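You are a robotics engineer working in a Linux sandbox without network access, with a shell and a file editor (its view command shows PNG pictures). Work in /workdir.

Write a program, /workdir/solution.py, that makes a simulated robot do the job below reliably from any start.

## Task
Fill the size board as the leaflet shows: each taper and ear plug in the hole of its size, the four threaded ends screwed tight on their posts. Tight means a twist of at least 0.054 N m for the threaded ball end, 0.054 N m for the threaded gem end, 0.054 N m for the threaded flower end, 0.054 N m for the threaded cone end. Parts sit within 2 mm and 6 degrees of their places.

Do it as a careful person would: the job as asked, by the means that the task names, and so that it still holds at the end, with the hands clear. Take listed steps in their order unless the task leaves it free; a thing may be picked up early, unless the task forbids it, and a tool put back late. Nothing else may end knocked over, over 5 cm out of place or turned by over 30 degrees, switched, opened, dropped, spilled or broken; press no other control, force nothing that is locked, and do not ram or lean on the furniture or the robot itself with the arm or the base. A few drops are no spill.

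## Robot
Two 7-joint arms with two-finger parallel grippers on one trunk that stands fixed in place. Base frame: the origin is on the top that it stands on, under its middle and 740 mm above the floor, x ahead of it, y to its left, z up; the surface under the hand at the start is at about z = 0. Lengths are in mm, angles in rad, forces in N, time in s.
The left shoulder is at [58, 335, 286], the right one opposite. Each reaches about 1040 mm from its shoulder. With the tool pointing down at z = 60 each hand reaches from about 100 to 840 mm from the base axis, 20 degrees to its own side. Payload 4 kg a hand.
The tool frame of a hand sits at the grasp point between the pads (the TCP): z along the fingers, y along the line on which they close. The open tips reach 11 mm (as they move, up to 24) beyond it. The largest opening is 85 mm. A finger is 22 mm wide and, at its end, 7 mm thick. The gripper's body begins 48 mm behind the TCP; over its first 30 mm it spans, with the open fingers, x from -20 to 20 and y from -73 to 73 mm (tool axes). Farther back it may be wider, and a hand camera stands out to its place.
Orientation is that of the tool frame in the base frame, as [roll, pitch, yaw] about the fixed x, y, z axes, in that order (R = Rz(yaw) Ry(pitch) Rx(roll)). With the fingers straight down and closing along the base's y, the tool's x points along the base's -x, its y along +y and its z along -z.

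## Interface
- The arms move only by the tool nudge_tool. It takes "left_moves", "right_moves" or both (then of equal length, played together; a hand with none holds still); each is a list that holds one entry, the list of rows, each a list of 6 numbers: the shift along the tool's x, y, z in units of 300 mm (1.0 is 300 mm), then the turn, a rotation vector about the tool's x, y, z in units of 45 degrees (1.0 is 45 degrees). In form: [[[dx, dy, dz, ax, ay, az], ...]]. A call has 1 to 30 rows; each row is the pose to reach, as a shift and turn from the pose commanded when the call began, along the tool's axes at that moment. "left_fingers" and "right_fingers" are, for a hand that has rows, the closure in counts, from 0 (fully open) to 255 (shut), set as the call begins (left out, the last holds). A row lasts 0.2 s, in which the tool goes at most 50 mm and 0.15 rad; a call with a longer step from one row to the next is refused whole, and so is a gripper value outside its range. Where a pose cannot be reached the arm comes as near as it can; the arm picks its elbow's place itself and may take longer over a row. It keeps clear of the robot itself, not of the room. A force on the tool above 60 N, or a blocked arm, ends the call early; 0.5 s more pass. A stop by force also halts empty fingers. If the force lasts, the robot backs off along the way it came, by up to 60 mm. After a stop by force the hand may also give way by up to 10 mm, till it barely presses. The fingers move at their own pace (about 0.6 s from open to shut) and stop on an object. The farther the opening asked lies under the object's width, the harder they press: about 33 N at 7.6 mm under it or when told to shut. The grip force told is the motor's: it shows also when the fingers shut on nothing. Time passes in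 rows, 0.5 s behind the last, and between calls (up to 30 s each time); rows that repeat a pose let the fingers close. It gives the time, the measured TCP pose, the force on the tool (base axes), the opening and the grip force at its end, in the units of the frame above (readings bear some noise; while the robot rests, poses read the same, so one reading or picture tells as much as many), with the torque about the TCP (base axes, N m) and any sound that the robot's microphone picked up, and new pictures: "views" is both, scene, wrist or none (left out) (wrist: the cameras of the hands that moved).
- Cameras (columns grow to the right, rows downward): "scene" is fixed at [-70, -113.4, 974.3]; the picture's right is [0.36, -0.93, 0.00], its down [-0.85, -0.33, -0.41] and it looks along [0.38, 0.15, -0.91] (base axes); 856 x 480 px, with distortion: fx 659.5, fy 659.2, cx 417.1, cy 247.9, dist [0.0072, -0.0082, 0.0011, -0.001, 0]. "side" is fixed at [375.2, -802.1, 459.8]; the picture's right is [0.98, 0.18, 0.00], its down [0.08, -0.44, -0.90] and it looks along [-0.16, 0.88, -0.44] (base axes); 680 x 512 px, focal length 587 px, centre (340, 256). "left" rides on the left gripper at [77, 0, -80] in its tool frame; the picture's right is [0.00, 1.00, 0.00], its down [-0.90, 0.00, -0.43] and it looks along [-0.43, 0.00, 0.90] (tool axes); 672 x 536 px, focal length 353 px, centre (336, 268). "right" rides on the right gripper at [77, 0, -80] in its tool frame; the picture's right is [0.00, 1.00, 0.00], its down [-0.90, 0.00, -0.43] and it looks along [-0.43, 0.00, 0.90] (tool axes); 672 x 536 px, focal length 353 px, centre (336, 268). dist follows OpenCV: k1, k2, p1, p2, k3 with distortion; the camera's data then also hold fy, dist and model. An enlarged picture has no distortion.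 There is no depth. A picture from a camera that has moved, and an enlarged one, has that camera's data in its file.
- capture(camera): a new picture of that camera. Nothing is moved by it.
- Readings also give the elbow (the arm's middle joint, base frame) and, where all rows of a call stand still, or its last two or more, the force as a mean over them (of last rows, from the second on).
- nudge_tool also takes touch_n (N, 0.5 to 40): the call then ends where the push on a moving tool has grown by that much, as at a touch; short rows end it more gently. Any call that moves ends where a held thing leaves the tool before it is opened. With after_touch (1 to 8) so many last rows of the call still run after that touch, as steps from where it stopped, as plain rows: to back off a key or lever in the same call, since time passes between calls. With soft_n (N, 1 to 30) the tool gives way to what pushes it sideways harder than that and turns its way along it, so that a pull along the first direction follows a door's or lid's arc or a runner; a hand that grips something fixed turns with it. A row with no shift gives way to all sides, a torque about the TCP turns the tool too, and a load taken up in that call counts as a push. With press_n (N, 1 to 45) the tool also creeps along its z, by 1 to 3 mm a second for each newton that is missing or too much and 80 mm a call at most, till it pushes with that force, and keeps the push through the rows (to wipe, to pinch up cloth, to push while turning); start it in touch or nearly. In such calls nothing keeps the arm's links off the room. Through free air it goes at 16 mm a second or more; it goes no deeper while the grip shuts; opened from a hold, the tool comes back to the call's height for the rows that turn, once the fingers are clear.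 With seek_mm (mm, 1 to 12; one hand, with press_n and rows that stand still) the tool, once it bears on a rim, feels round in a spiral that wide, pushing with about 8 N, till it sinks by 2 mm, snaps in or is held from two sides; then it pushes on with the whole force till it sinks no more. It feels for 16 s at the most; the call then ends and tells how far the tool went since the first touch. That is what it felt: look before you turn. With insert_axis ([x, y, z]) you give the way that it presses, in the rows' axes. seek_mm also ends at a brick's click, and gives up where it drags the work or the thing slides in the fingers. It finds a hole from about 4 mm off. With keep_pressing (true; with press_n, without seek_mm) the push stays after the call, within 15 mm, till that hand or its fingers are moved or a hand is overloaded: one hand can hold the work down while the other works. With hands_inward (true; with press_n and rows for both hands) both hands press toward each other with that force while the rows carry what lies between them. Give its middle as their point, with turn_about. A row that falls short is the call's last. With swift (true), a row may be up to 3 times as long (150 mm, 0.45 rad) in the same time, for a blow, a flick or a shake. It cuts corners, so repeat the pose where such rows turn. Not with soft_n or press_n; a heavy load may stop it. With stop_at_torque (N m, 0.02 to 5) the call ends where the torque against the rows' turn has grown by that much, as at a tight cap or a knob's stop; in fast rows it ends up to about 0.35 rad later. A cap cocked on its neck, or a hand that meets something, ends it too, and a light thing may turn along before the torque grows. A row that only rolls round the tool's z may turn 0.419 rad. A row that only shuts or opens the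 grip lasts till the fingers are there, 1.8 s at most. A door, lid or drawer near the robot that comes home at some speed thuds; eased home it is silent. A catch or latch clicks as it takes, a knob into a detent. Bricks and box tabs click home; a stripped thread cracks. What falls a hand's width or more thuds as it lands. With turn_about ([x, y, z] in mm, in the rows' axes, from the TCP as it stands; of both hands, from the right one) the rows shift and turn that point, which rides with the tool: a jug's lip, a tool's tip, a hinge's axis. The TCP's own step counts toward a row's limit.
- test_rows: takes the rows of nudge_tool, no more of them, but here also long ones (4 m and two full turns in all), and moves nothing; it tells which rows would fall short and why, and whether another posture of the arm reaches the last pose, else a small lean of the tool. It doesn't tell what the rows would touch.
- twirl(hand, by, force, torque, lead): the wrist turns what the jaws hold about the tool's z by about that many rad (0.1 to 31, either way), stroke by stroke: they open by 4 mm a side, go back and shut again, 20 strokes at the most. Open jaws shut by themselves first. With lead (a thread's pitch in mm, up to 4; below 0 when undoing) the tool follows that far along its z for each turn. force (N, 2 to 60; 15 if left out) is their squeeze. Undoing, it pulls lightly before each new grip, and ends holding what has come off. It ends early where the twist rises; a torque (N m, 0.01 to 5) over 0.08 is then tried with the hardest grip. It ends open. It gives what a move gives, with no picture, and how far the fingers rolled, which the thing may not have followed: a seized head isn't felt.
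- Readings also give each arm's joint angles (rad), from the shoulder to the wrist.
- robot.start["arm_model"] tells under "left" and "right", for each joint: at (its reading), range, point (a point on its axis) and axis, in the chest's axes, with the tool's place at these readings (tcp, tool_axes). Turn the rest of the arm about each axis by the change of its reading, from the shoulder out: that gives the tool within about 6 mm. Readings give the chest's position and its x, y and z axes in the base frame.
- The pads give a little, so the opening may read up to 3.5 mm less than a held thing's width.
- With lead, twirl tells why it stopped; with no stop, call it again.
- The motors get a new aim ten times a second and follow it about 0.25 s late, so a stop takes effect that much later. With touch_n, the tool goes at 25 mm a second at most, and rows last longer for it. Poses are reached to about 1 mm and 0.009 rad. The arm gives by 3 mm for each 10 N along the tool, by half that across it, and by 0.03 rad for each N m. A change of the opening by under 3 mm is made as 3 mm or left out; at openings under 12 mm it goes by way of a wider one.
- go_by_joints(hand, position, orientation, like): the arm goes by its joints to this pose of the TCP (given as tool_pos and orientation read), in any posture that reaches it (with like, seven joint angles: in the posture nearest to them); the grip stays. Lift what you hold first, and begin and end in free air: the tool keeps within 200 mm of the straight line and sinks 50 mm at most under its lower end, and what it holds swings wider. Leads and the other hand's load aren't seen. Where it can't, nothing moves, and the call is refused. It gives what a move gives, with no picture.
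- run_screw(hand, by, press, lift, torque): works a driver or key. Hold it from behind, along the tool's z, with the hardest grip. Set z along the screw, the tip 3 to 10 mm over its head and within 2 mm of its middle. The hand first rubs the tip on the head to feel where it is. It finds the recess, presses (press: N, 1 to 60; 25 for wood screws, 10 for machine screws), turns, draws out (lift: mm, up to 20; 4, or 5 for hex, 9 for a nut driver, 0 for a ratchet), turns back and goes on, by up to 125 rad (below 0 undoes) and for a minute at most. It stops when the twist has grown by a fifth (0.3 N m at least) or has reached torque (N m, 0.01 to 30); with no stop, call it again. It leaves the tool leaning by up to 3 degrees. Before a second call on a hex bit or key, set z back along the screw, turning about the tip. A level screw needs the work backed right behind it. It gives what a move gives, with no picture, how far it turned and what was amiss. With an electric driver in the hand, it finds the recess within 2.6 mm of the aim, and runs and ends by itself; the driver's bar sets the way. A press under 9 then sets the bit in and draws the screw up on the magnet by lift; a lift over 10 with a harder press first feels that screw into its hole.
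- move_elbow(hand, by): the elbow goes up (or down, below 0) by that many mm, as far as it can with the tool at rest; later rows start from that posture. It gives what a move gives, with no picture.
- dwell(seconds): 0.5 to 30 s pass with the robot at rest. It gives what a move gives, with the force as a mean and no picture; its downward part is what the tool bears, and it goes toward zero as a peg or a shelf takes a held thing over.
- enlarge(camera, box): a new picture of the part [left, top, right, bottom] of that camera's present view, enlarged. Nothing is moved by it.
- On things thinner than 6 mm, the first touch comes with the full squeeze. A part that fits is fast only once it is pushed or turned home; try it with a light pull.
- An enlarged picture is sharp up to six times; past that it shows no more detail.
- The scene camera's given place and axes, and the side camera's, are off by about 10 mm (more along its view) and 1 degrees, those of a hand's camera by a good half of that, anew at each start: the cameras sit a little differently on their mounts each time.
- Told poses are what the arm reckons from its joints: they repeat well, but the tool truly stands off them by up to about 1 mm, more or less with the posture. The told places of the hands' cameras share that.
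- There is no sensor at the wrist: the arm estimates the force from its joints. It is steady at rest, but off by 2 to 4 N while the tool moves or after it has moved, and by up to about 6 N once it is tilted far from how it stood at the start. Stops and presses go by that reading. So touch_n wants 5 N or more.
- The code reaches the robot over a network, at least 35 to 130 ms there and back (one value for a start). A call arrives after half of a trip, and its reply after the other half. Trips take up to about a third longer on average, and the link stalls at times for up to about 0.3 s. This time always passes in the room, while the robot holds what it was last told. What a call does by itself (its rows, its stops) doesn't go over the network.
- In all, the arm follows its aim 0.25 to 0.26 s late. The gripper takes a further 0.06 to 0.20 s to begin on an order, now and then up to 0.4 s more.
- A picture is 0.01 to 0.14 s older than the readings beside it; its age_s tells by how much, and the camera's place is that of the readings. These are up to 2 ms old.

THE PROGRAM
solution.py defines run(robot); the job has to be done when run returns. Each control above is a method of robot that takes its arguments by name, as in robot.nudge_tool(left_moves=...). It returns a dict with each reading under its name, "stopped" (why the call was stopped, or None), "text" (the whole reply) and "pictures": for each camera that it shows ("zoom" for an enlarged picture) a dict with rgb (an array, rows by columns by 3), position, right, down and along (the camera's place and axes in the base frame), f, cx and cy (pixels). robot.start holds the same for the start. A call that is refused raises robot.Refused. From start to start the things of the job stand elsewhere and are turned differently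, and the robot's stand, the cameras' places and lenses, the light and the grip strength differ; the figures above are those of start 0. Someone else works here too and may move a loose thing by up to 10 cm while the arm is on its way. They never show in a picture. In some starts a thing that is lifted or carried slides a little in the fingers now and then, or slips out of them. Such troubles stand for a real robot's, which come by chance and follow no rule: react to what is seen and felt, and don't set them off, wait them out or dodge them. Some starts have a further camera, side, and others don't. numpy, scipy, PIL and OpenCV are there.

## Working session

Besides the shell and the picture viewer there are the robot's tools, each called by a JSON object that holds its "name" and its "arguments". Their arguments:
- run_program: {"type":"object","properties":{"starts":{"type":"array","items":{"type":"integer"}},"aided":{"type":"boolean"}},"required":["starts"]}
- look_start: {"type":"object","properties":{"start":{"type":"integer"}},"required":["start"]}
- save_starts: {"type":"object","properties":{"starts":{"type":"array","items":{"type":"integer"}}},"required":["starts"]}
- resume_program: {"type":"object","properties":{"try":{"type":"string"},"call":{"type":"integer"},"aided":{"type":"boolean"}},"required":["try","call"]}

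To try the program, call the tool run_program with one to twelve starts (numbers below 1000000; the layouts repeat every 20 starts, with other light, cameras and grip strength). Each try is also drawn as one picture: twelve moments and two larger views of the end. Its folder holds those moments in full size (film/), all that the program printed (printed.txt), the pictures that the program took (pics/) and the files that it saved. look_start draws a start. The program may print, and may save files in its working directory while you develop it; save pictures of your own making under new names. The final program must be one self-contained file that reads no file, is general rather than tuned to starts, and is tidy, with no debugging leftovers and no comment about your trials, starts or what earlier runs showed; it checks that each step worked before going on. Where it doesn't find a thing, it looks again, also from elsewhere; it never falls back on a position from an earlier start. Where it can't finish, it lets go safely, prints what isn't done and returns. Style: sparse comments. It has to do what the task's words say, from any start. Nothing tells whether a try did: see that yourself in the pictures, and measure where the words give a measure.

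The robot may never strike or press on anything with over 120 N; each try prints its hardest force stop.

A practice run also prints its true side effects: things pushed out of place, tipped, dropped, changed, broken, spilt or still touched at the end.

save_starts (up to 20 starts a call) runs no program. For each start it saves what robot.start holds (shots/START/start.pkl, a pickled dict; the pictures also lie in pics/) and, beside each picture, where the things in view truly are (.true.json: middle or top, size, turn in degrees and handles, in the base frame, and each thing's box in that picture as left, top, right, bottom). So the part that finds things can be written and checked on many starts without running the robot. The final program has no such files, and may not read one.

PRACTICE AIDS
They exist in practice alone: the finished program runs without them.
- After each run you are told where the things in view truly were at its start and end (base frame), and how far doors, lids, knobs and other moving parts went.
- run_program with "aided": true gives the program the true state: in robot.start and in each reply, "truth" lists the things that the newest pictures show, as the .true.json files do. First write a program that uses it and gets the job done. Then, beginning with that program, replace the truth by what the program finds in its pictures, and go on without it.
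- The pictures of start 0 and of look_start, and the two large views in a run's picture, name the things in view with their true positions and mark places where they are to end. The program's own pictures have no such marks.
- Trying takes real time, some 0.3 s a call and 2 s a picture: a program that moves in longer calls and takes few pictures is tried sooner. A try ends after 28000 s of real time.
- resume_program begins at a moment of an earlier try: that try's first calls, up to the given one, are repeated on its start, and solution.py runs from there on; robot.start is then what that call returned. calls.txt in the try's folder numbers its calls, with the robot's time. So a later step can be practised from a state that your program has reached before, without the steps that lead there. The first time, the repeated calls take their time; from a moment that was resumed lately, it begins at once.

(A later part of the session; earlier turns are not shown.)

```bash
cd /workdir; cat src/55_room.py src/60_find.py
```

```text
# ---------------------------------------------------------------- the table and what stands on it

CELL = 2.5
MAP_X, MAP_Y = np.arange(-200, 900, CELL), np.arange(-1000, 1000, CELL)
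FAR = 3000


def map_cell(point):
    return np.searchsorted(MAP_Y[:-1], point[1]), np.searchsorted(MAP_X[:-1], point[0])


def table_map(views, z, hiding=()):
    """The shares of wood, dark and pale at each place of a level, and whether any view shows wood there."""
    grid = np.stack([*np.meshgrid(MAP_X, MAP_Y), np.full((len(MAP_Y), len(MAP_X)), z)], -1)
    total, wood = np.zeros(grid.shape, np.float32), np.zeros(grid.shape[:2], bool)
    for view in views:
        pixels = view.project(grid).astype(np.float32)
        seen = view.within(pixels, view.clear(hiding))
        surfaces = cv2.remap(view.surfaces(), pixels, None, cv2.INTER_LINEAR) * seen[..., None]
        total += surfaces
        wood |= cv2.blur(surfaces[..., 0], (3, 3)) > 0.7
    return *np.moveaxis(total / np.maximum(total.sum(-1, keepdims=True), 1e-3), -1, 0), wood


def match_pattern(patches, yaws, area):
    """Where in an area a pattern of rectangles (map, range of x, range of |y|) lies best: its pose and score."""
    i, j, w, h = cv2.boundingRect(area.astype(np.uint8))
    reach = int(max(np.hypot(np.abs(xs).max(), ys[1]) for _, xs, ys in patches) / CELL) + 1
    offsets = np.stack(np.meshgrid(*[np.arange(-reach, reach + 1) * CELL] * 2), -1)
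    best = (None, -np.inf)
    for yaw in yaws:
        x, y = np.moveaxis(offsets @ turn(EZ, yaw)[:2, :2], -1, 0)
        scores = []
        for layer, xs, ys in patches:
            kernel = ((x >= xs[0]) & (x <= xs[1]) & (np.abs(y) >= ys[0]) & (np.abs(y) <= ys[1])).astype(np.float32)
            scores.append(cv2.filter2D(layer[j:j + h, i:i + w].astype(np.float32), -1, kernel / kernel.sum()))
        _, top, _, at = cv2.minMaxLoc(0.7 * np.mean(scores, 0) + 0.3 * np.min(scores, 0))
        if top > best[1]:
            best = (flat_pose(MAP_X[i + at[0]], MAP_Y[j + at[1]], yaw), top)
    return best


def match_turned(patches, span, area):
    pose, _ = match_pattern(patches, np.arange(-span, span, 10) * DEG, area)
    return match_pattern(patches, np.arctan2(pose.R[1, 0], pose.R[0, 0]) + np.arange(-5, 6) * DEG, area)


def slab(pose, size, margin=0.0):
    x, y, top = size
    return box(pose, [-x - margin, -y - margin, -10], [x + margin, y + margin, top])


class Room:
    """What is known of the walls and of the things on the table."""

    def __init__(self, arms):
        links = np.vstack([p + r[:, None] for p, r in (arm.chain.link_spheres(arm.q) for arm in arms)])
        # Until the walls are seen, the arms keep to the space that they span already.
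        self.back = max(arm.pose.p[0] for arm in arms) + 190
        self.left = max(links[:, 1].max() + 30, arms[0].chain.shoulder[1] + 130)
        self.ground = min(arm.pose.p[2] for arm in arms) - 30
        self.right = self.leaflet = self.board = self.rack = self.pad = self.wood = self.table = None
        self.parts = leaflet_parts()

    def walls(self):
        return [box(ORIGIN, [-FAR, -FAR, -200], [FAR, FAR, self.ground]),
                box(ORIGIN, [self.back - 5, -FAR, 0], [FAR, FAR, FAR]),
                box(ORIGIN, [-FAR, self.left - 5, 0], [FAR, FAR, FAR]),
                box(ORIGIN, [self.back - 105, -FAR, 225], [FAR, FAR, 420])]  # goods on the wall's hooks

    def leaflet_solids(self):
        if self.leaflet is None:
            return []
        w, depth, height = LEAFLET
        return [box(self.leaflet @ LEAFLET_FACE, [-4.5, -w - 8, -2], [85, w + 8, height + 43]),
                box(self.leaflet, [-5, -w - 8, 0], [depth, w + 8, 8])]

    def board_solids(self):
        if self.board is None:
            return []
        w = BOARD_HALF_WIDTH
        posts = [cylinder(self.board.apply(p.seat * [1, 1, 0]), self.board.apply(p.seat + 6 * EZ), POST_RADIUS)
                 for p in self.parts if p.family == "end" and not p.done]
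        return posts + [box(self.board, [a, -w, -10], [b, w, top]) for a, b, top in BOARD_STEPS]

    def tray_solids(self, margin=2.0):
        return [slab(pose, size, margin) for pose, size in ((self.rack, RACK), (self.pad, PAD)) if pose is not None]

    def part_solids(self, but=None):
        return [s for p in self.parts if p is not but and p.pose is not None for s in p.solids(p.pose)]

    def solids(self, but=None):
        return self.walls() + self.leaflet_solids() + self.board_solids() + self.tray_solids() + self.part_solids(but)

    def floor(self, points):
        """The height of what lies under each point: the table, the pad, the rack or the board."""
        height = np.zeros(points.shape[:-1])
        slabs = [(pose, -x, x, y, top) for pose, (x, y, top) in ((self.pad, PAD), (self.rack, RACK)) if pose is not None]
        for pose, front, back, side, top in slabs + [(self.board, a, b, BOARD_HALF_WIDTH, z) for a, b, z in BOARD_STEPS]:
            x, y, _ = np.moveaxis(pose.inverse().apply(points), -1, 0)
            height = np.where((x > front) & (x < back) & (np.abs(y) < side), top, height)
        return height

    def settle(self, part, place, heading):
        """How a long part lies with its middle over place, maybe across steps; and the lowest floor under it."""
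        tilts, along = np.arange(56, 125, 2)[:, None] * DEG, np.linspace(0, part.height, 16) - part.height / 2
        floors = self.floor(place + (along * np.sin(tilts))[..., None] * turn(EZ, heading)[:, 0])
        radii = np.interp(along + part.height / 2, *part.profile.T)
        heights = (floors + radii * np.sin(tilts) - along * np.cos(tilts)).max(1)
        k = np.argmin(heights - 0.15 * part.height * np.cos(tilts[:, 0]))
        frame = turn(EZ, heading) @ turn(EY, tilts[k, 0])
        return Pose(np.r_[place[:2], heights[k]] - frame @ part.middle, frame), floors[k].min()

    def uneven(self, part, pose):
        """Whether there are steps or holes under a part."""
        floors = self.floor(pose.apply(part.cloud[::6]))
        return np.ptp(floors) > 0 or floors[0] in SUNK

    def doubt(self, part, pose, floor):
        """What speaks against a part resting so: an unusual tilt, or another floor under it."""
        beneath = self.floor(pose.apply(part.middle) + 3 * np.vstack([circle(8), EZ]))
        astray = 0 if part.family == "taper" and pose.axis[2] < 0.7 else np.mean(beneath != floor)
        return 0.15 * astray + 0.04 * (pose.axis[2] < -0.5) + 0.01 * (pose.axis[2] < 0.9)

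    def screens(self, part):
        """What could be taken for the part: the leaflet's print and the seated parts; if it is black, more."""
        screens = [s for p in self.parts if p.done for s in p.solids(p.pose)]
        screens.append(box(self.leaflet @ LEAFLET_FACE, [0, -LEAFLET[0] - 5, 10], [1, LEAFLET[0] + 5, LEAFLET[2] + 43]))
        if part.colour == BLACK:
            (front, back, top), w = BOARD_STEPS[0], BOARD_HALF_WIDTH
            corners = [(front, w), (front, -w), (back, -w), (back, w)]
            screens += [box(self.board, [*a, 0], [*b, top]) for a, b in zip(corners, np.roll(corners, 1, 0))]
            screens += [cylinder(*self.board.apply([p.seat * [1, 1, 0] + z * EZ for z in (top, p.rim)]), p.radius)
                        for p in self.pending()]
            screens += [] if self.rack is None else [slab(self.rack, RACK)]
        return screens

    def on_table(self, point):
        return self.table[map_cell(point)]

    def seat(self, part):
        return self.board @ Pose(part.seat, np.eye(3))

    def at_seat(self, part):
        return norm((part.pose.p - self.seat(part).p) / [3, 3, 4]) < 1 and part.pose.axis[2] > 0.98

    def move_board(self, pose):
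        self.board = pose
        for part in self.parts:
            if part.done:
                part.pose = self.seat(part)

    def pending(self):
        return [part for part in self.parts if not part.done]

    def map_walls(self, views):
        """Finds the table's top, the walls at its far and left edges, and the leaflet."""
        _, _, pale, wood = table_map(views, 0)
        _, labels, stats, _ = cv2.connectedComponentsWithStats(cv2.dilate(wood.astype(np.uint8), np.ones((15, 15))))
        wood = wood & (labels == 1 + stats[1:, cv2.CC_STAT_AREA].argmax())
        xs, ys = MAP_X[wood.sum(0) * CELL > 70], MAP_Y[wood.sum(1) * CELL > 100]
        table = ((MAP_X >= xs[0]) & (MAP_X <= xs[-1])) & ((MAP_Y >= ys[0]) & (MAP_Y <= ys[-1]))[:, None]
        w, depth, _ = LEAFLET
        patches = [(pale, (2, 20), (0, w - 3)), (~wood, (20, depth - 20), (0, w - 3)), (wood, (-20, -2), (0, w)),
                   (wood, (0, 60), (w + 3, w + 25)), (~wood, (3, 60), (w - 25, w - 3))]
        leaflet, score = match_turned(patches, 40, table)
        if score < 0.6:
            raise Setback("the leaflet isn't found")
        self.wood, self.table, self.leaflet = wood, table, leaflet
        self.back, self.left, self.right, self.ground = xs[-1], ys[-1], ys[0], min(self.ground, TALLEST)

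    def map_board(self, views):
        (front, back, _), (step, _, z), _ = BOARD_STEPS
        wood, dark, pale, _ = table_map(views, z, self.leaflet_solids())
        w = BOARD_HALF_WIDTH
        patches = [(dark, (front + 3, step - 3), (0, w)), (pale, (step + 3, step + 25), (0, w)),
                   (pale, (step + 25, back - 3), (0, w)), (1 - dark, (front - 25, front - 5), (0, w)),
                   (1 - dark, (front, step), (w + 4, w + 24)), (dark, (front + 3, step - 3), (w - 24, w - 4))]
        board, score = match_turned(patches, 180, self.table)
        if score < 0.6:
            raise Setback("the board isn't found")
        self.move_board(board)

    def map_trays(self, views):
        self.pad = self.rack = None
        for name, (x, y, top), border in (("pad", PAD, 5), ("rack", RACK, 0)):
            _, dark, pale, _ = table_map(views, top, self.leaflet_solids() + self.board_solids() + self.tray_solids())
            grey, x, y = (dark + pale) * self.table, x - border, y - border
            patches = [(grey, (-x, x), (0, y)), (grey, (-x, x), (y - 10, y)), (1 - grey, (-x, x), (y + 1, y + 11)),
                       (grey, (-x, 10 - x), (0, y)), (1 - grey, (-x - 11, -x - 1), (0, y)),
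                       (grey, (x - 10, x), (0, y)), (1 - grey, (x + 1, x + 11), (0, y))]
            pose, score = match_turned(patches, 90, self.table)
            setattr(self, name, pose if score > 0.62 else None)
# ---------------------------------------------------------------- finding and measuring a part

PIXELS_PER_MM = 3.0
DIRECTIONS = 8
CREDIBLE, CERTAIN = 0.38, 0.72  # the scores from which a match counts, and from which it needs no second thought
Sighting = namedtuple("Sighting", "score pose floor")


def hull_outline(pixels, points, spacing):
    """Evenly spaced points on the outline of a convex cloud, their outward normals, and the outline's sides."""
    corners = cv2.convexHull(pixels.astype(np.float32), returnPoints=False)[:, 0]
    corners = np.r_[corners, corners[0]]
    sides = np.diff(pixels[corners], axis=0)
    normals = unit(sides[:, ::-1] * [1, -1])
    run = np.r_[0, np.cumsum(norm(sides))]
    at = np.linspace(0, run[-1], int(run[-1] / spacing) + 3, endpoint=False)
    side = np.searchsorted(run, at, "right") - 1
    share = ((at - run[side]) / np.maximum(np.diff(run), 1e-9)[side])[:, None]
    spots = points[corners[side]] * (1 - share) + points[corners[side + 1]] * share
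    return spots, normals[side], (normals, (normals * pixels[corners[:-1]]).sum(1))


def outside_by(hulls, pixels):
    gaps = [(pixels @ normals.T - levels).max(-1) for _, _, (normals, levels) in hulls]
    return np.min(gaps + [np.full(len(pixels), np.inf)], 0)


class PartSight:
    """The surroundings of a part in one view, made ready to match the part's outline and colour."""

    def __init__(self, view, part, point, held=False):
        self.part = part
        self.view = view.patch(point, part.height + 50, PIXELS_PER_MM)
        self.centre, self.clear = self.view.centre, self.view.shown | held
        self.colour = self.view.likeness(part.colour)
        tones = self.view.smooth(0.8) / 255
        shade = cv2.GaussianBlur(tones.mean(-1), (0, 0), 2.5)[..., None] + 0.3 * view.level
        self.image = np.dstack([tones ** 1.6 / view.level ** 1.6, 0.25 * self.colour])
        dx, dy = (np.dstack([cv2.Sobel(tones, cv2.CV_32F, *d) / shade, cv2.Sobel(0.25 * self.colour, cv2.CV_32F, *d)])
                  for d in ((1, 0), (0, 1)))
        slopes = np.array([norm(c * dx + s * dy) for c, s, _ in circle(2 * DIRECTIONS)[:DIRECTIONS]], np.float32)
        across = np.maximum(slopes - 0.6 * np.roll(slopes, DIRECTIONS // 2, 0) - 0.05, 0)
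        grow = cv2.getStructuringElement(cv2.MORPH_ELLIPSE, (2 * int(part.ragged * PIXELS_PER_MM) + 1,) * 2)
        edges = [cv2.dilate(a / (a + 0.2), grow) for a in across]
        self.maps = np.where(self.clear, edges + [self.colour], 0.25).astype(np.float32)

    def outline(self, pose, floor):
        """The part's visible edges (points, normals, raggedness), and pixels that should and shouldn't have its colour."""
        part, view = self.part, self.view
        hulls = [hull_outline(view.project(pose.apply(cloud)), cloud, PIXELS_PER_MM) for cloud in part.clouds]
        eye = pose.inverse().apply(view.eye.p)[2]
        edges, inner, outer = [], [], []
        for k, (spots, ways, _) in enumerate(hulls):
            low, high = part.pieces[k][[0, -1], 0]
            nearer = [hull for j, hull in enumerate(hulls) if j > k and eye > high or j < k and eye < low]
            alike = [hull for j, hull in enumerate(hulls) if j != k and j in part.painted and k in part.painted]
            pixels, shown = view.project(pose.apply(spots)), pose.apply(spots)[:, 2] > floor - 1
            seam = (outside_by(alike, pixels) < -0.5) & (np.abs(spots[:, 2] - part.pieces[1][0, 0]) < 1)
            ragged = part.ragged * (k == 1)
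            edges.append(np.c_[spots, ways, np.full(len(spots), ragged)][shown & ~seam & (outside_by(nearer, pixels) > -0.5)])
            middle = view.project(pose.apply(spots * [0, 0, 1]))
            inside = np.vstack([(middle + t * (pixels - middle))[shown][::2] for t in (0.35, 0.75)])
            (inner if k in part.painted else outer).append(inside[outside_by(nearer, inside) > 0])
            if k in part.painted:
                ring = (pixels + (1.2 + ragged) * PIXELS_PER_MM * ways)[shown]
                outer.append(ring[outside_by(alike, ring) > PIXELS_PER_MM])
        edges = np.vstack(edges)
        return edges[:, :3], edges[:, 3:5], edges[:, 5], np.vstack(inner), np.vstack(outer)

    def scores(self, pose, floor, reach=0):
        """How well the part in this pose matches, for each shift in the picture up to reach pixels."""
        points, normals, _, inner, outer = self.outline(pose, floor)
        channels = np.rint(np.arctan2(normals[:, 1], normals[:, 0]) / np.pi * DIRECTIONS).astype(int) % DIRECTIONS
        windows = np.lib.stride_tricks.sliding_window_view(self.maps, (2 * reach + 1,) * 2, (1, 2))

        def mean(channel, pixels, unseen=0.0):
            x, y = np.clip(np.rint(pixels).astype(int) - reach, 0, windows.shape[1] - 1).T
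            return (windows[channel, y, x].sum(0) + unseen * max(12 - len(x), 0)) / max(len(x), 12)

        colour = mean(DIRECTIONS, inner, 0.3) - mean(DIRECTIONS, outer)
        return np.sqrt(mean(channels, self.view.project(pose.apply(points))) * np.maximum(colour, 0))

    def slip(self, by):
        """Allows for an error of the camera's place, in mm along the picture's axes."""
        self.view.centre = self.centre + PIXELS_PER_MM * by

    def search(self, pose, floor, reach):
        """The best score within reach mm in the picture, and the shift to it in pixels."""
        self.slip(0)
        reach = int(reach * PIXELS_PER_MM)
        _, score, _, at = cv2.minMaxLoc(cv2.GaussianBlur(self.scores(pose, floor, reach), (3, 3), 0))
        return score, np.array(at) - reach

    def match(self, pose, floor, reach, plane=EZ):
        """Shifts the pose within a plane to where it matches best."""
        score, shift = self.search(pose, floor, reach)
        middle, eye = pose.apply(self.part.middle), self.view.eye.p
        ray = self.view.ray(self.view.project(middle) + shift)
        return Sighting(score, pose.shifted(eye + ray * ((middle - eye) @ plane) / (ray @ plane) - middle), floor)

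    def measure(self, pose, floor, reach):
        points, normals, ragged = self.outline(pose, floor)[:3]
        pixels = self.view.project(pose.apply(points))
        offsets, strength = edge_offsets(self.image, pixels, normals, (reach + ragged) * PIXELS_PER_MM)
        found = self.view.within(pixels, self.clear) & (strength > 0.02)
        self.points, self.normals = points[found], normals[found]
        self.pixels = (pixels + offsets[:, None] * normals)[found]
        self.weights = (np.sqrt(np.abs(strength) / (np.abs(strength) + 0.08)) / (1 + 3 * ragged))[found]

    def misses(self, pose):
        gaps = ((self.view.project(pose.apply(self.points)) - self.pixels) * self.normals).sum(1)
        return self.weights * gaps / PIXELS_PER_MM


def fit_part(sights, pose, floor, leeway, axes=np.eye(3), slack=0.0):
    """Refines a pose. leeway: how far it may shift (mm) and turn (degrees) along axes; slack: how far views may differ."""
    part = sights[0].part
    middle = pose.apply(part.middle)
    slips = [sight.search(pose, floor, slack)[1] / PIXELS_PER_MM for sight in sights] if slack else []
    x, leeway = np.r_[np.zeros(6), np.ravel(slips)], np.r_[leeway, [0.7] * 2 * len(slips)]

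    def unpack(x):
        for sight, by in zip(sights, x[6:].reshape(-1, 2)):
            sight.slip(by)
        frame = from_rotvec(axes @ x[3:6] * DEG) @ pose.R
        return Pose(middle + axes @ x[:3] - frame @ part.middle, frame)

    def misses(x):
        fitted = unpack(x)
        return np.concatenate([sight.misses(fitted) for sight in sights] + [np.repeat(0.2 * x / leeway, 6)])

    for reach in (1.6, 1.0, 0.7):
        for sight in sights:
            sight.measure(unpack(x), floor, reach)
        x = least_squares(misses, x, loss="soft_l1", f_scale=0.2, x_scale=np.minimum(leeway, 3), max_nfev=6).x
    fitted = unpack(x)
    score = np.mean([sight.scores(fitted, floor)[0, 0] for sight in sights])
    return Sighting(score - 0.03 * np.sum(x[6:] ** 2) / len(sights), fitted, floor)


def colour_spots(view, part, room, near=None):
    """The middles of the blobs in the picture that have the part's colour and about its size, bulkiest first."""
    likeness = view.likeness(part.colour) * view.clear(room.screens(part))
    scale = view.scale(view.on_level(view.size / 2, 10))
    _, labels, stats, middles = cv2.connectedComponentsWithStats(
        (cv2.GaussianBlur(likeness, (0, 0), 1.5 * scale) > 0.35).astype(np.uint8))
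    area = stats[1:, cv2.CC_STAT_AREA] / scale ** 2
    bulk = maximum(cv2.GaussianBlur(likeness, (0, 0), 3 * scale), labels, 1 + np.arange(len(area)))
    spots = [middles[1 + k] for k in np.argsort(bulk)[::-1] if 20 < area[k] < 5 * part.height * part.radius + 400]
    places = [view.on_level(spot, 10) for spot in spots]
    return [spot for spot, place in zip(spots, places)
            if room.on_table(place) and (near is None or norm(view.project(near) - spot) < 25 * scale)][:4]


def resting_poses(view, part, room, spot):
    """The ways in which the part could rest, given that it shows at this pixel, with the floor round it."""
    seat = room.seat(part)
    if norm(view.on_level(spot, seat.apply(part.middle)[2]) - seat.apply(part.middle)) < 12:
        yield [(seat, float(room.floor(seat.p)))]
    is_long = part.family == "taper"
    if is_long:
        place = view.on_level(spot, room.floor(view.on_level(spot, 25)) + part.radius)
        yield [room.settle(part, place, h) for h in np.arange(0, 360, 10) * DEG]
    for floor in sorted({0, PAD[2], RACK[2], *(step[2] for step in BOARD_STEPS)}):
        sunk = [(SUNK[floor], 0)] if floor in SUNK else []
        for level, tilt in [(floor, tilt) for tilt in part.rests[:1 if is_long else None]] + sunk:
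            rise = part.resting(np.zeros(3), tilt, 0).apply(part.middle)[2]
            place = view.on_level(spot, level + rise) - rise * EZ
            if floor in room.floor(place + 7 * np.vstack([circle(8), EZ])):
                headings = np.arange(0, 360, 360 if abs(np.sin(tilt)) < 0.1 else 15) * DEG
                yield [(part.resting(place, tilt, h), floor) for h in headings]


def guesses(view, part, room, spot):
    """The resting poses that may explain a blob in one view."""
    sight = PartSight(view, part, view.on_level(spot, room.floor(view.on_level(spot, 15)) + part.height / 3))
    matches = []
    for poses in resting_poses(view, part, room, spot):
        found = sorted((sight.match(pose, floor, 4 + part.height / 8) for pose, floor in poses), key=lambda m: -m.score)
        for _ in range(3):
            matches += found[:1]
            found = [m for m in found if m.pose.axis @ found[0].pose.axis < 0.8]
    least = max([0.3] + [m.score - 0.2 for m in matches])
    return [m for m in matches if m.score > least]


class Witnesses:
    """Judges poses of a part by the views that show them best."""

    def __init__(self, views, part, room):
        self.views, self.part, self.room, self.sights = views, part, room, {}

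    def of(self, pose):
        middle = pose.apply(self.part.middle)
        around = middle + self.part.radius * circle(6)
        seeing = [view for view in self.views if view.within(view.project(around), view.shown).all()]
        cell = tuple(np.rint(middle / 12))
        for view in sorted(seeing, key=lambda v: -v.scale(middle))[:3]:
            if (view, cell) not in self.sights:
                self.sights[view, cell] = PartSight(view, self.part, middle)
            yield self.sights[view, cell]

    def glance(self, guess):
        scores = [sight.search(guess.pose, guess.floor, 4)[0] for sight in self.of(guess.pose)]
        return np.mean(scores or [0]) - self.room.doubt(self.part, guess.pose, guess.floor)

    def judge(self, guess):
        sights = list(self.of(guess.pose))
        wobble = 0.1 if abs(guess.pose.p[2] - guess.floor) < 0.1 else 0.7
        fit = fit_part(sights, guess.pose, guess.floor, [30, 30, 0.2, wobble, wobble, 30], slack=4)
        if len(sights) > 1 and self.room.uneven(self.part, guess.pose):  # it may lean on a step or in a hole
            free, rise = guess, 0.3 if self.part.family == "taper" and guess.pose.axis[2] > 0.9 else 10
            for _ in range(2):
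                free = fit_part(sights, free.pose, guess.floor, [30, 30, rise, 30, 30, 30], slack=6)
            fit = free if free.score > fit.score + 0.06 else fit
        return fit._replace(score=fit.score - self.room.doubt(self.part, fit.pose, fit.floor) - 0.1 * (len(sights) == 1))


def find_part(views, part, room, near=None):
    """The sightings of a part, one for each place where its colour shows, best first."""
    found = []
    for view in views:
        for spot in colour_spots(view, part, room, near):
            ray = unit(view.ray(spot))
            known = [norm(np.cross(ray, s.pose.apply(part.middle) - view.eye.p)) < 12 for s in found]
            if sum(known) < 2:
                witnesses = Witnesses(views, part, room)
                ranked = sorted(((witnesses.glance(g), g) for g in guesses(view, part, room, spot)), key=lambda r: -r[0])
                fits = [witnesses.judge(g) for score, g in ranked[:3] if score > max(0.3, ranked[0][0] - 0.1)]
                found += sorted(fits, key=lambda fit: -fit.score)[:1]
    sightings = []
    for fit in sorted(found, key=lambda fit: -fit.score):
        if not any(overlap(part, fit.pose, part, s.pose) for s in sightings):
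            sightings.append(fit)
    return sightings


def overlap(part, pose, other, other_pose):
    return clearance(other.solids(other_pose), pose.apply(part.spheres()[:, :3])).min() < part.radius / 3


def take_stock(views, parts, room):
    """Gives each of these parts the place in the views that suits all best, or none."""
    sightings = [(s, k) for k, part in enumerate(parts) for s in find_part(views, part, room)
                 if s.score > CREDIBLE and not any(overlap(part, s.pose, p, p.pose) for p in room.parts if p.done)]
    places, chosen = [], {}
    for sighting, k in sorted(sightings, key=lambda pair: -pair[0].score):
        same = [j for j, (pose, i) in enumerate(places) if overlap(parts[k], sighting.pose, parts[i], pose)]
        if not same:
            places.append((sighting.pose, k))
        chosen.setdefault((k, same[0] if same else len(places) - 1), sighting)
    scores = np.zeros((len(parts), len(places) + len(parts)))
    for pair, sighting in chosen.items():
        scores[pair] = sighting.score - CREDIBLE
    for pair in zip(*linear_sum_assignment(scores, maximize=True)):
        _, parts[pair[0]].pose, parts[pair[0]].floor = chosen.get(pair, (0, None, 0))
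```

```bash
cd /workdir; cat src/70_plan.py src/80_scout.py
```

```text
# ---------------------------------------------------------------- choosing a grasp and where to put the part

YAWS = turn(EZ, np.arange(0, 360, 15) * DEG)
HOVER = 100.0
LONGEST_DROP = 4.0  # where the fingertips meet the table first, the part is let go this far above it at most
GOALS = {"board": 0, "standing": 10, "lying": 20, "aside": 28}  # how a part is put down, and the price of that

# hold: the tool in the part's frame; pitch: the part's tilt when it is put down; back: the length of the approach;
# width: the part's between the fingers.
Grasp = namedtuple("Grasp", "price goal hold pitch back width")
Move = namedtuple("Move", "cost arm q pose")
Plan = namedtuple("Plan", "cost grasp opening pick put")


def release_width(grasp):
    return min(grasp.width + (9 if grasp.goal == "board" else 18), WIDEST)


def hold_pose(part, angle, tips):
    """The tool, turned from the part's axis by angle about its y, with the middle of the fingertips at tips."""
    frame = turn(EY, angle) @ DOWN
    return Pose(tips - tip_reach(2 * part.radius) * frame[..., 2], frame)


def pad_depth(points, width):
    """How far inside the pads' outline points of the tool frame lie."""
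    behind = tip_reach(width) - points[..., 2]
    return np.min([PAD_HALF_WIDTH - np.abs(points[..., 0]), behind, 25 - behind], 0)


def grip_price(depth):
    return np.where(depth > 1.8, 0.8 * np.maximum(4.5 - depth, 0) - 0.02 * depth, np.inf)


def slope_price(slope):
    return np.where(slope < 56 * DEG, 0.01 * slope / DEG + 0.06 * np.maximum(slope / DEG - 35, 0), np.inf)


def square_grasps(part):
    """Ways to hold the part in the plane of its axis, each with what it can be put down as."""
    pitch, sunk = (part.tilt, 0) if part.tilt > 25 * DEG else (0, part.sunk)
    low, high = part.waist if part.tilt < 140 * DEG else (1, part.pieces[0][-1, 0] - 3)
    angle, x, z = (a.ravel() for a in np.meshgrid(np.arange(-55, 56, 5) * DEG - pitch, np.arange(-12, 13, 1.5),
                                                  np.arange(low - 16, high + 10)))
    angle, x, z = np.r_[0, angle], np.r_[0, x], np.r_[max(part.tips, sunk + 1.5), z]
    holds, width = hold_pose(part, angle, np.c_[x, 0 * x, z]), 2 * part.radius
    depth = pad_depth(holds.inverse().apply(np.outer(np.linspace(low, high, 9), EZ)), width).max(1)
    inside = tip_reach(width) - holds.inverse().apply(part.cloud[::24])[..., 2].min(1)
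    corners = holds.apply([[side * PAD_HALF_WIDTH, 0, tip_reach(width)] for side in (1, -1)])

    def strain(pitch, least, price):
        """What speaks against the part being on the ground at this pitch, as the fingertips come close to it."""
        gap = (corners @ turn(EY, pitch)[2]).min(-1) + part.sag(pitch)
        return np.where(gap > least, price * np.maximum(1.5 - gap, 0), np.inf) + slope_price(np.arccos(np.cos(angle + pitch)))

    grip = np.where(inside < 62, grip_price(depth), np.inf) + strain(pitch, sunk + 0.4, 0.8)
    spacing = max(part.height / 9, 3.5) if pitch else 6
    found = [(0, "board", 0, 0)] * bool(pitch == 0 and depth[0] > 1.8)
    safe = min(0.63 * np.arctan(part.profile[0, 1] / (0.48 * part.height)), 21 * DEG)
    leans = np.linspace(-safe, safe, 7)  # let go at such a lean, it drops on to its foot
    for goal, puts, extras in (("standing", leans, 0.05 * np.abs(leans) / DEG),
                               ("lying", part.rests[1] * np.array([1, -1]), [0, 0])):
        prices = np.array([grip + strain(put, -LONGEST_DROP, 0.45) + extra for put, extra in zip(puts, extras)])
        price, kept = prices.min(0), {}
        for k in np.argsort(price)[:np.isfinite(price).sum()]:
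            others = kept.setdefault(angle[k], [])
            if len(others) < (5 if pitch else 3) and all(norm(holds.p[k] - p) > spacing for p in others):
                others.append(holds.p[k])
                found.append((price[k], goal, k, puts[prices[:, k].argmin()]))
    return [Grasp(price, goal, holds.pick(k), put, inside[k] + 25, width) for price, goal, k, put in found]


def rough_grasps(part):
    """Ways to take a lying part by its ends, askew or wherever there is room, only to get it out of a tight spot."""
    lying, is_long = part.resting(np.zeros(3), part.tilt, 0), part.family == "taper"
    aims = [(yaw, 0.5) for yaw in ([90] if is_long or not part.lies else range(0, 180, 15))]
    aims += [(0, share) for share in np.arange(0.05, 0.9, 0.1) if is_long]
    for (yaw, share), slope, offset in itertools.product(aims, (0, 20, -20, 40, -40), (0, 4, -4, 8, -8)):
        frame, point = turn(EZ, yaw * DEG) @ turn(EY, slope * DEG) @ DOWN, share * part.height * EZ
        across = lying.apply(part.cloud) @ frame[:, 1]
        tips = lying.apply(point) + frame @ [offset, across.min() + np.ptp(across) / 2, 5]
        lowest = 1.5 + PAD_HALF_WIDTH * abs(np.sin(slope * DEG))
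        tips += frame[:, 2] * max(lowest - tips[2], 0) / frame[2, 2]
        width = 2 * np.interp(max(point[2] - 15, 1), *part.profile.T) if is_long and yaw == 0 else np.ptp(across)
        hold = lying.inverse() @ Pose(tips - tip_reach(width) * frame[:, 2], frame)
        price = grip_price(pad_depth(hold.inverse().apply(point), width)) + slope_price(abs(slope) * DEG)
        if np.isfinite(price):
            price += 2 * abs(np.sin(2 * yaw * DEG)) + 4 * abs(share - 0.4)
            yield Grasp(float(price), "aside", hold, part.tilt, 50, width)


def grasps(part):
    """All ways to take the part, cheapest first. A kind that has failed is dearer; after many tries they are varied."""
    found = square_grasps(part) + (list(rough_grasps(part)) if part.tilt > 25 * DEG else [])
    failed = [goal for goal, _ in part.failures]
    whims = np.random.default_rng(part.tries).uniform(0, max(part.tries - 3, 0), len(found))
    return sorted((g._replace(price=g.price + GOALS[g.goal] + 4 * failed.count(g.goal) + whim * (g.goal != "board"))
                   for g, whim in zip(found, whims)), key=lambda g: g.price)


def yielding(solid, part):
    """The solid, less as much of its margin as the part is seen to lie in."""
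    if part.pose is None or part.sunk > 2:
        return solid
    depth = np.clip(-clearance([solid], part.pose.apply(part.cloud)).min(), 0, 9)
    return solid._replace(half=solid.half - [depth, depth, 0])


def way_gap(arm, poses, shifts, spheres, solids, floor):
    """The hand's least gap to what stands above the floor, in these poses moved by shifts; below 0 if it hits the floor."""
    centres = poses.apply(spheres[:, :3])
    higher = [s for s in solids if s.pose.p[2] + np.abs(s.pose.R[2]) @ s.half > floor + 1]
    way = Pose(poses.p + np.array([np.broadcast_to(shift, poses.p.shape) for shift in shifts]), poses.R)
    gap = arm.hand_gap(way, higher, spheres, 15).min(0)
    return np.where((centres[..., 2] - spheres[:, 3]).min(-1) > floor - 0.3, gap, -1.0)


def gap_price(gap):
    return np.where(gap > 0.3, 0.25 * np.maximum(6 - gap, 0) + 0.05 * (15 - gap), np.inf)


def sight_gap(eyes, target, solids):
    """How clear of the solids the lines of sight to a target run, up to 15 mm."""
    lines = target + np.linspace(0.15, 1, 14)[:, None] * (eyes - target)[:, None]
    return clearance(solids, lines, 0, 15).min(1)


def cheapest(arm, poses, price, solids, then=()):
    """The best move to one of these poses, from which the arm can go on to the poses in then."""
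    order = np.argsort(price)[:90]
    q, cost = arm.postures(poses.pick(order), solids, arm.q, [later.pick(order) for later in then])
    best = np.argmin(cost + price[order])
    return Move(cost[best] + price[order[best]], arm, q[best], poses.pick(order[best]))


class Planner:
    """Plans the next transfer of a part: to its seat if it can be, else to a free spot from which it is easier."""

    def __init__(self, room, arms, part):
        self.room, self.arms, self.part = room, arms, part
        self.solids = {arm: [yielding(solid, part) for solid in room.solids(part) + arm.own_solids(arm.other.home.q)]
                       for arm in arms}
        upright = Grasp(0, "board", hold_pose(part, 0, part.tips * EZ), 0, 0, 2 * part.radius)
        self.finishers = [arm for arm in arms if np.isfinite(self.to_board(arm, upright).cost)]
        self.spots, self.spot_prices = self.free_spots(arms[0].pose.p if part.pose is None else part.centre)

    def to_board(self, arm, grasp):
        part, board = self.part, self.room.board
        poses = board @ Pose(np.tile(part.seat, (len(YAWS), 1)), YAWS) @ grasp.hold
        shifts, spheres = np.outer([0, 8, 20, 40, 70], EZ), hand_spheres(release_width(grasp))
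        price = gap_price(way_gap(arm, poses, shifts, spheres, self.solids[arm], part.seat[2]))
        price += 0.1 * (15 - sight_gap(arm.eyes(poses) + 20 * EZ, board.apply(part.seat + 15 * EZ), self.room.part_solids(part)))
        if part.colour == BLACK:
            price += 1.5 * (1 + YAWS[:, 0, 0])  # seen against the table, not against the board's black front
        return cheapest(arm, poses.shifted((HOVER - part.seat[2]) * EZ), price, self.solids[arm], [poses])

    def free_spots(self, near):
        """The best places on the bare table from which the part could go on to the board, with their prices."""
        room, arms = self.room, self.finishers or self.arms
        x, y = (a.ravel() for a in np.meshgrid(np.arange(130, 520, 30.0), np.arange(-480, 480, 30.0)))
        spots, solids = np.c_[x, y, 0 * x], self.solids[arms[0]][1:] + [arms[0].chain.column]
        gap, headroom = clearance(solids, spots + 3 * EZ, 0, 110), clearance(solids, spots + 200 * EZ, 0, 240)
        awkward = np.min([np.abs(norm(spots[:, :2] - arm.chain.shoulder[:2]) - 460) for arm in arms], 0)
        price = ((110 - gap) / 30 + (240 - headroom) / 50 + np.maximum(awkward - 100, 0) / 25
                 + np.maximum(room.right + 200 - y, 0) / 50 + np.abs(norm(spots - near) - 100) / 300)
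        price[(gap < 40) | (awkward > 190) | ~room.wood[map_cell(spots.T)]] = np.inf
        best = np.argsort(price)[:50]
        return spots[best], price[best]

    def wrist_price(self, arm, wrists):
        """What speaks against the wrist having to be at these places."""
        stretch = np.abs(norm(wrists[:, :2] - arm.chain.shoulder[:2]) - 470)
        return stretch / 200 + np.maximum(stretch - 120, 0) / 30 + (130 - clearance(self.solids[arm], wrists, 0, 130)) / 30

    def to_table(self, arm, grasp):
        spots, price = (np.repeat(a, len(YAWS[::2]), 0) for a in (self.spots, self.spot_prices))
        frames = np.resize(YAWS[::2], (len(spots), 3, 3)) @ turn(EY, grasp.pitch)
        hand = hand_spheres(grasp.width)
        rise = max(self.part.sag(grasp.pitch), (hand[:, 3] - grasp.hold.apply(hand[:, :3]) @ turn(EY, grasp.pitch)[2]).max())
        poses = Pose(spots + rise * EZ, frames) @ grasp.hold
        price = price + self.wrist_price(arm, poses.p - 300 * poses.axis)
        if grasp.goal != "standing":  # to stand it up, a hand has to lean over its head
            wrists = spots + 200 * (frames[..., 2] * [1, 1, 0] + 1.1 * EZ)
            price += np.min([self.wrist_price(next_arm, wrists) for next_arm in self.finishers or self.arms], 0)
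        best = np.argsort(price)[:120]
        poses, away = poses.pick(best), -grasp.back * poses.axis[best]
        gap = way_gap(arm, poses, [0, away / 2, away, 30 * EZ], hand_spheres(release_width(grasp)), self.solids[arm], 0)
        return cheapest(arm, poses.shifted(30 * EZ), price[best] + gap_price(gap), self.solids[arm], [poses, poses.shifted(away)])

    def put(self, arm, grasp):
        return self.to_board(arm, grasp) if grasp.goal == "board" else self.to_table(arm, grasp)

    def picks(self, grasp, opening):
        """The best moves to where the approach to this grasp begins, for each arm and side of the camera."""
        part = self.part
        heading = np.arctan2(part.pose.axis[1], part.pose.axis[0])
        frames = turn(EZ, heading) @ turn(EY, part.tilt) @ (YAWS[:1] if part.lies else YAWS)
        for flip in (0, np.pi) if part.lies or grasp.goal != "board" else (0,):
            held = grasp._replace(hold=grasp.hold @ flat_pose(0, 0, flip))
            poses = Pose(np.tile(part.pose.p, (len(frames), 1)), frames) @ held.hold
            away = -grasp.back * poses.axis
            shifts = [away * share for share in (0, 0.12, 0.3, 0.6, 1)] + [(part.sunk + 10) * EZ]
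            tried = sum(6 * np.exp(-norm((poses.R - frame).reshape(-1, 9)) / 0.8) for _, frame in part.failures)
            for arm in self.finishers if grasp.goal == "board" else self.arms:
                price = gap_price(way_gap(arm, poses, shifts, hand_spheres(opening), self.solids[arm], part.floor))
                if np.isfinite(price).any():
                    starts = poses.shifted(away)
                    price += tried + 0.5 * np.maximum(10 - sight_gap(arm.eyes(starts), part.centre, self.solids[arm][1:]), 0)
                    pick = cheapest(arm, starts, price, self.solids[arm], [poses])
                    yield Plan(grasp.price + pick.cost + 8 / (opening - grasp.width), held, opening, pick, None)

    def plan(self):
        plans = []
        for grasp in grasps(self.part):
            bound = min([plan.cost for plan in plans], default=np.inf)
            if grasp.price > bound - 2 - len(plans):
                break
            options = [plan for margin in (14, 7) for plan in self.picks(grasp, min(grasp.width + margin, WIDEST))]
            for plan in sorted((plan for plan in options if plan.cost < bound), key=lambda plan: plan.cost):
                put = self.put(plan.pick.arm, plan.grasp)
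                if np.isfinite(put.cost):
                    plans.append(plan._replace(cost=plan.cost + put.cost, put=put))
                    break
        if not plans:
            raise Setback(f"no grasp gets at the {self.part.name}")
        return min(plans, key=lambda plan: plan.cost)
# ---------------------------------------------------------------- looking round

def tool_frames(yaws, pitches, rolls=(0,)):
    yaw, pitch, roll = (a.ravel() * DEG for a in np.meshgrid(yaws, pitches, rolls))
    return turn(EZ, yaw) @ turn(EY, pitch) @ turn(EX, roll) @ DOWN


GAZE_FRAMES = tool_frames(np.arange(0, 360, 22.5), (-35, -20, -5, 10, 25, 40), (0, 25, -25))


def side_of(arm):
    return np.sign(arm.chain.shoulder[1])


class Scout:
    """Moves the hands through free air and finds things with their cameras."""

    def __init__(self, robot):
        self.rig = Rig(robot)
        self.arms = list(self.rig.arms.values())
        self.room = Room(self.arms)
        self.overviews, self.surveys = [], 0

    def obstacles(self, arm):
        """What an arm has to keep clear of once the other is parked."""
        return self.room.solids() + arm.own_solids(arm.other.home and arm.other.home.q)

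    def best_move(self, arm, poses, price, solids=None):
        solids = solids or self.obstacles(arm)
        spheres = np.vstack([hand_spheres(arm.width), arm.load])
        return cheapest(arm, poses, np.where(arm.hand_gap(poses, solids, spheres, 20) < 12, np.inf, price), solids)

    def go(self, move):
        if not np.isfinite(move.cost):
            raise Setback("no arm gets there")
        if move is not move.arm.home:
            self.park(move.arm.other)
        move.arm.travel(move.q, move.pose, self.room.solids())

    def park(self, arm):
        if arm.home and np.abs(arm.q - arm.home.q).max() > 0.3:
            self.go(arm.home)

    def standby(self, arm, sideways, keen, ahead):
        """A high place for the hand, as far out to its side as there is room, up to so many mm."""
        y, yaw = (a.ravel() for a in np.meshgrid(np.arange(sideways, 150, -30.0), (0, 25 * DEG, -25 * DEG)))
        poses = Pose(side_of(arm) * np.outer(y, EY) + [ahead, 0, 400], turn(EZ, yaw) @ DOWN)
        return self.best_move(arm, poses, keen * (sideways - y) / 30 + 0.4 * np.abs(yaw), self.room.solids() + MAST)

    def gaze(self, arm, target, distance, slant=15, shun=(), bearing=None):
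        """The best move that shows the target from this far, if it can be from none of the places in shun."""
        ray = GAZE_FRAMES @ arm.camera.mount.R @ unit(np.array([0, -0.1, 1]))
        eyes = target - distance * ray
        poses = Pose(eyes - GAZE_FRAMES @ arm.camera.mount.p, GAZE_FRAMES)
        price = np.abs(np.arccos(-ray[:, 2]) / DEG - slant) / 25 + np.abs(GAZE_FRAMES[:, 2, 1])
        for eye in shun:
            price += np.maximum(45 - np.arccos(np.clip(ray @ unit(target - eye), -1, 1)) / DEG, 0) / 10
        if bearing is not None:
            price += 2 * (1 + GAZE_FRAMES[:, :, 0] @ turn(EZ, bearing * DEG)[:, 0])
        screens = [s for s in self.obstacles(arm)[1:] + [arm.chain.column] if norm(s.pose.p - target) > 25]
        return self.best_move(arm, poses, price + 0.4 * (15 - sight_gap(eyes, target, screens)))

    def show(self, target, distance, arms=None, **wishes):
        """Brings a hand camera to look at the target; gives its arm."""
        moves = [self.gaze(arm, target, distance, **wishes) for arm in arms or self.arms]
        for move in sorted(moves, key=lambda m: m.cost - side_of(m.arm) * target[1] / 100):
            with contextlib.suppress(Setback):
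                self.go(move)
                return move.arm
        raise Setback("no camera gets a view")

    def find_room(self):
        """Finds the walls, the leaflet and the board from above."""
        for arm in self.arms:
            self.go(self.standby(arm, 250, 0.1, 310 + 20 * len(self.overviews)))
        for arm in self.arms:
            self.overviews.append(arm.look())
            self.overviews[-1].learn_wood()
        self.room.map_walls(self.overviews)
        self.room.map_board(self.overviews[-2:])
        for arm in self.arms:
            arm.home = self.standby(arm, 500, 0.3, 310)

    def calibrate(self, arm):
        """Finds how the camera sits on the hand, from views of the board."""
        views, room = [], self.room
        for distance, slant, bearing in ((400, 10, 180), (250, 30, 0), (250, 30, 90), (250, 30, 180), (250, 30, 270)):
            self.show(room.board.p, distance, [arm], slant=slant, bearing=bearing)
            views.append(arm.look())
        sights = [BoardSight(view, room.pending(), []) for view in views]
        board, share = fit_board(sights, room.board, 18, [arm.camera])
        print("calibration", round(share, 2), (arm.camera.told.inverse() @ arm.camera.mount).p.round(1), board.p.round(1)) #D
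        if share < 0.6:
            arm.camera.mount = arm.camera.told
            room.map_board(views[-1:])
            raise Setback("the views of the board disagree")
        arm.camera.white = np.median(np.vstack([sight.white(board) for sight in sights]), 0)
        room.move_board(board)

    def find_board(self, arm):
        self.show(self.room.board.p, 400, [arm], slant=10)
        view = arm.look()
        self.room.map_board([view])
        self.sight_board(view, 10)

    def sight_board(self, view, slack, hiding=()):
        """Measures the board anew, up to slack mm from where it was. Tells whether it is there."""
        room = self.room
        board, share = fit_board([BoardSight(view, room.pending(), room.part_solids() + list(hiding))], room.board, slack)
        print("  board", round(share, 2), (board.p - room.board.p).round(1)) #D
        if share < 0.7 or norm(board.p - room.board.p) > 2: dump("board", view, room, slack, hiding) #D
        if share > 0.6:
            room.move_board(board)
        return share > 0.6

    def survey(self):
        """Looks over the table and takes stock of the loose parts; each time from other sides, later also farther."""
        room, views, first = self.room, [], self.surveys == 0
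        room.ground = TALLEST
        rows = np.arange(min(room.left - 130, 420 if first else 600), -620 if first else max(room.right, -900), -180)
        for i, y in enumerate(rows):
            for j, x in list(enumerate((140, 380) if first else (30, 240, 450)))[::(-1) ** i]:
                target = np.array([x, y, 0.0])
                target[0] += 50 * (clearance(MAST + [arm.chain.column for arm in self.arms], target) < 30)
                bearing = 90 + 180 * (i + j) + 70 * self.surveys
                with contextlib.suppress(Setback):
                    views.append(self.show(target, 330, slant=25, bearing=bearing).look(target, 380))
        self.surveys += 1
        room.map_walls(self.overviews + views)
        room.map_trays(views)
        take_stock(views, room.pending(), room)
        room.ground = 0

    def identify(self, views, part, near):
        """The best sighting of the part near a place, unless another part fits there better; else None."""
        placed = [p for p in self.room.parts if p is not part and p.pose is not None]
        rivals = [p for p in self.room.pending() if p is not part and p.resembles(part)]
        for seen in find_part(views, part, self.room, near):
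            if seen.score < CREDIBLE or any(overlap(part, seen.pose, p, p.pose) for p in placed):
                continue
            if seen.score > CERTAIN or not any(s.score > seen.score + 0.05 and overlap(part, seen.pose, rival, s.pose)
                                               for rival in rivals for s in find_part(views, rival, self.room, near)):
                return seen
        return None

    def inspect(self, part):
        """Measures how a loose part rests, from two sides, or three if in doubt. Tells whether it is there."""
        centre, views, seen = part.centre, [], None
        shun = [centre + 100 * (EZ + s * part.pose.axis) for s in (1, -1)] if abs(part.pose.axis[2]) < 0.7 else []
        while len(views) < 2 or len(views) < 3 and seen is not None and seen.score < CERTAIN:
            arm = self.show(centre, 220, slant=38, shun=shun + [view.eye.p for view in views])
            views.append(arm.look(centre, part.height + 80))
            if len(views) > 1:
                seen = self.identify(views, part, centre)
        if seen is None: dump("inspect", views, part, self.room) #D
        if seen is not None:
            print("  seen", len(views), round(seen.score, 2), seen.pose.apply(part.middle).round(1), round(angle_between(seen.pose.axis, EZ) / DEG), seen.floor) #D
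            _, part.pose, part.floor = seen
        return seen is not None
```

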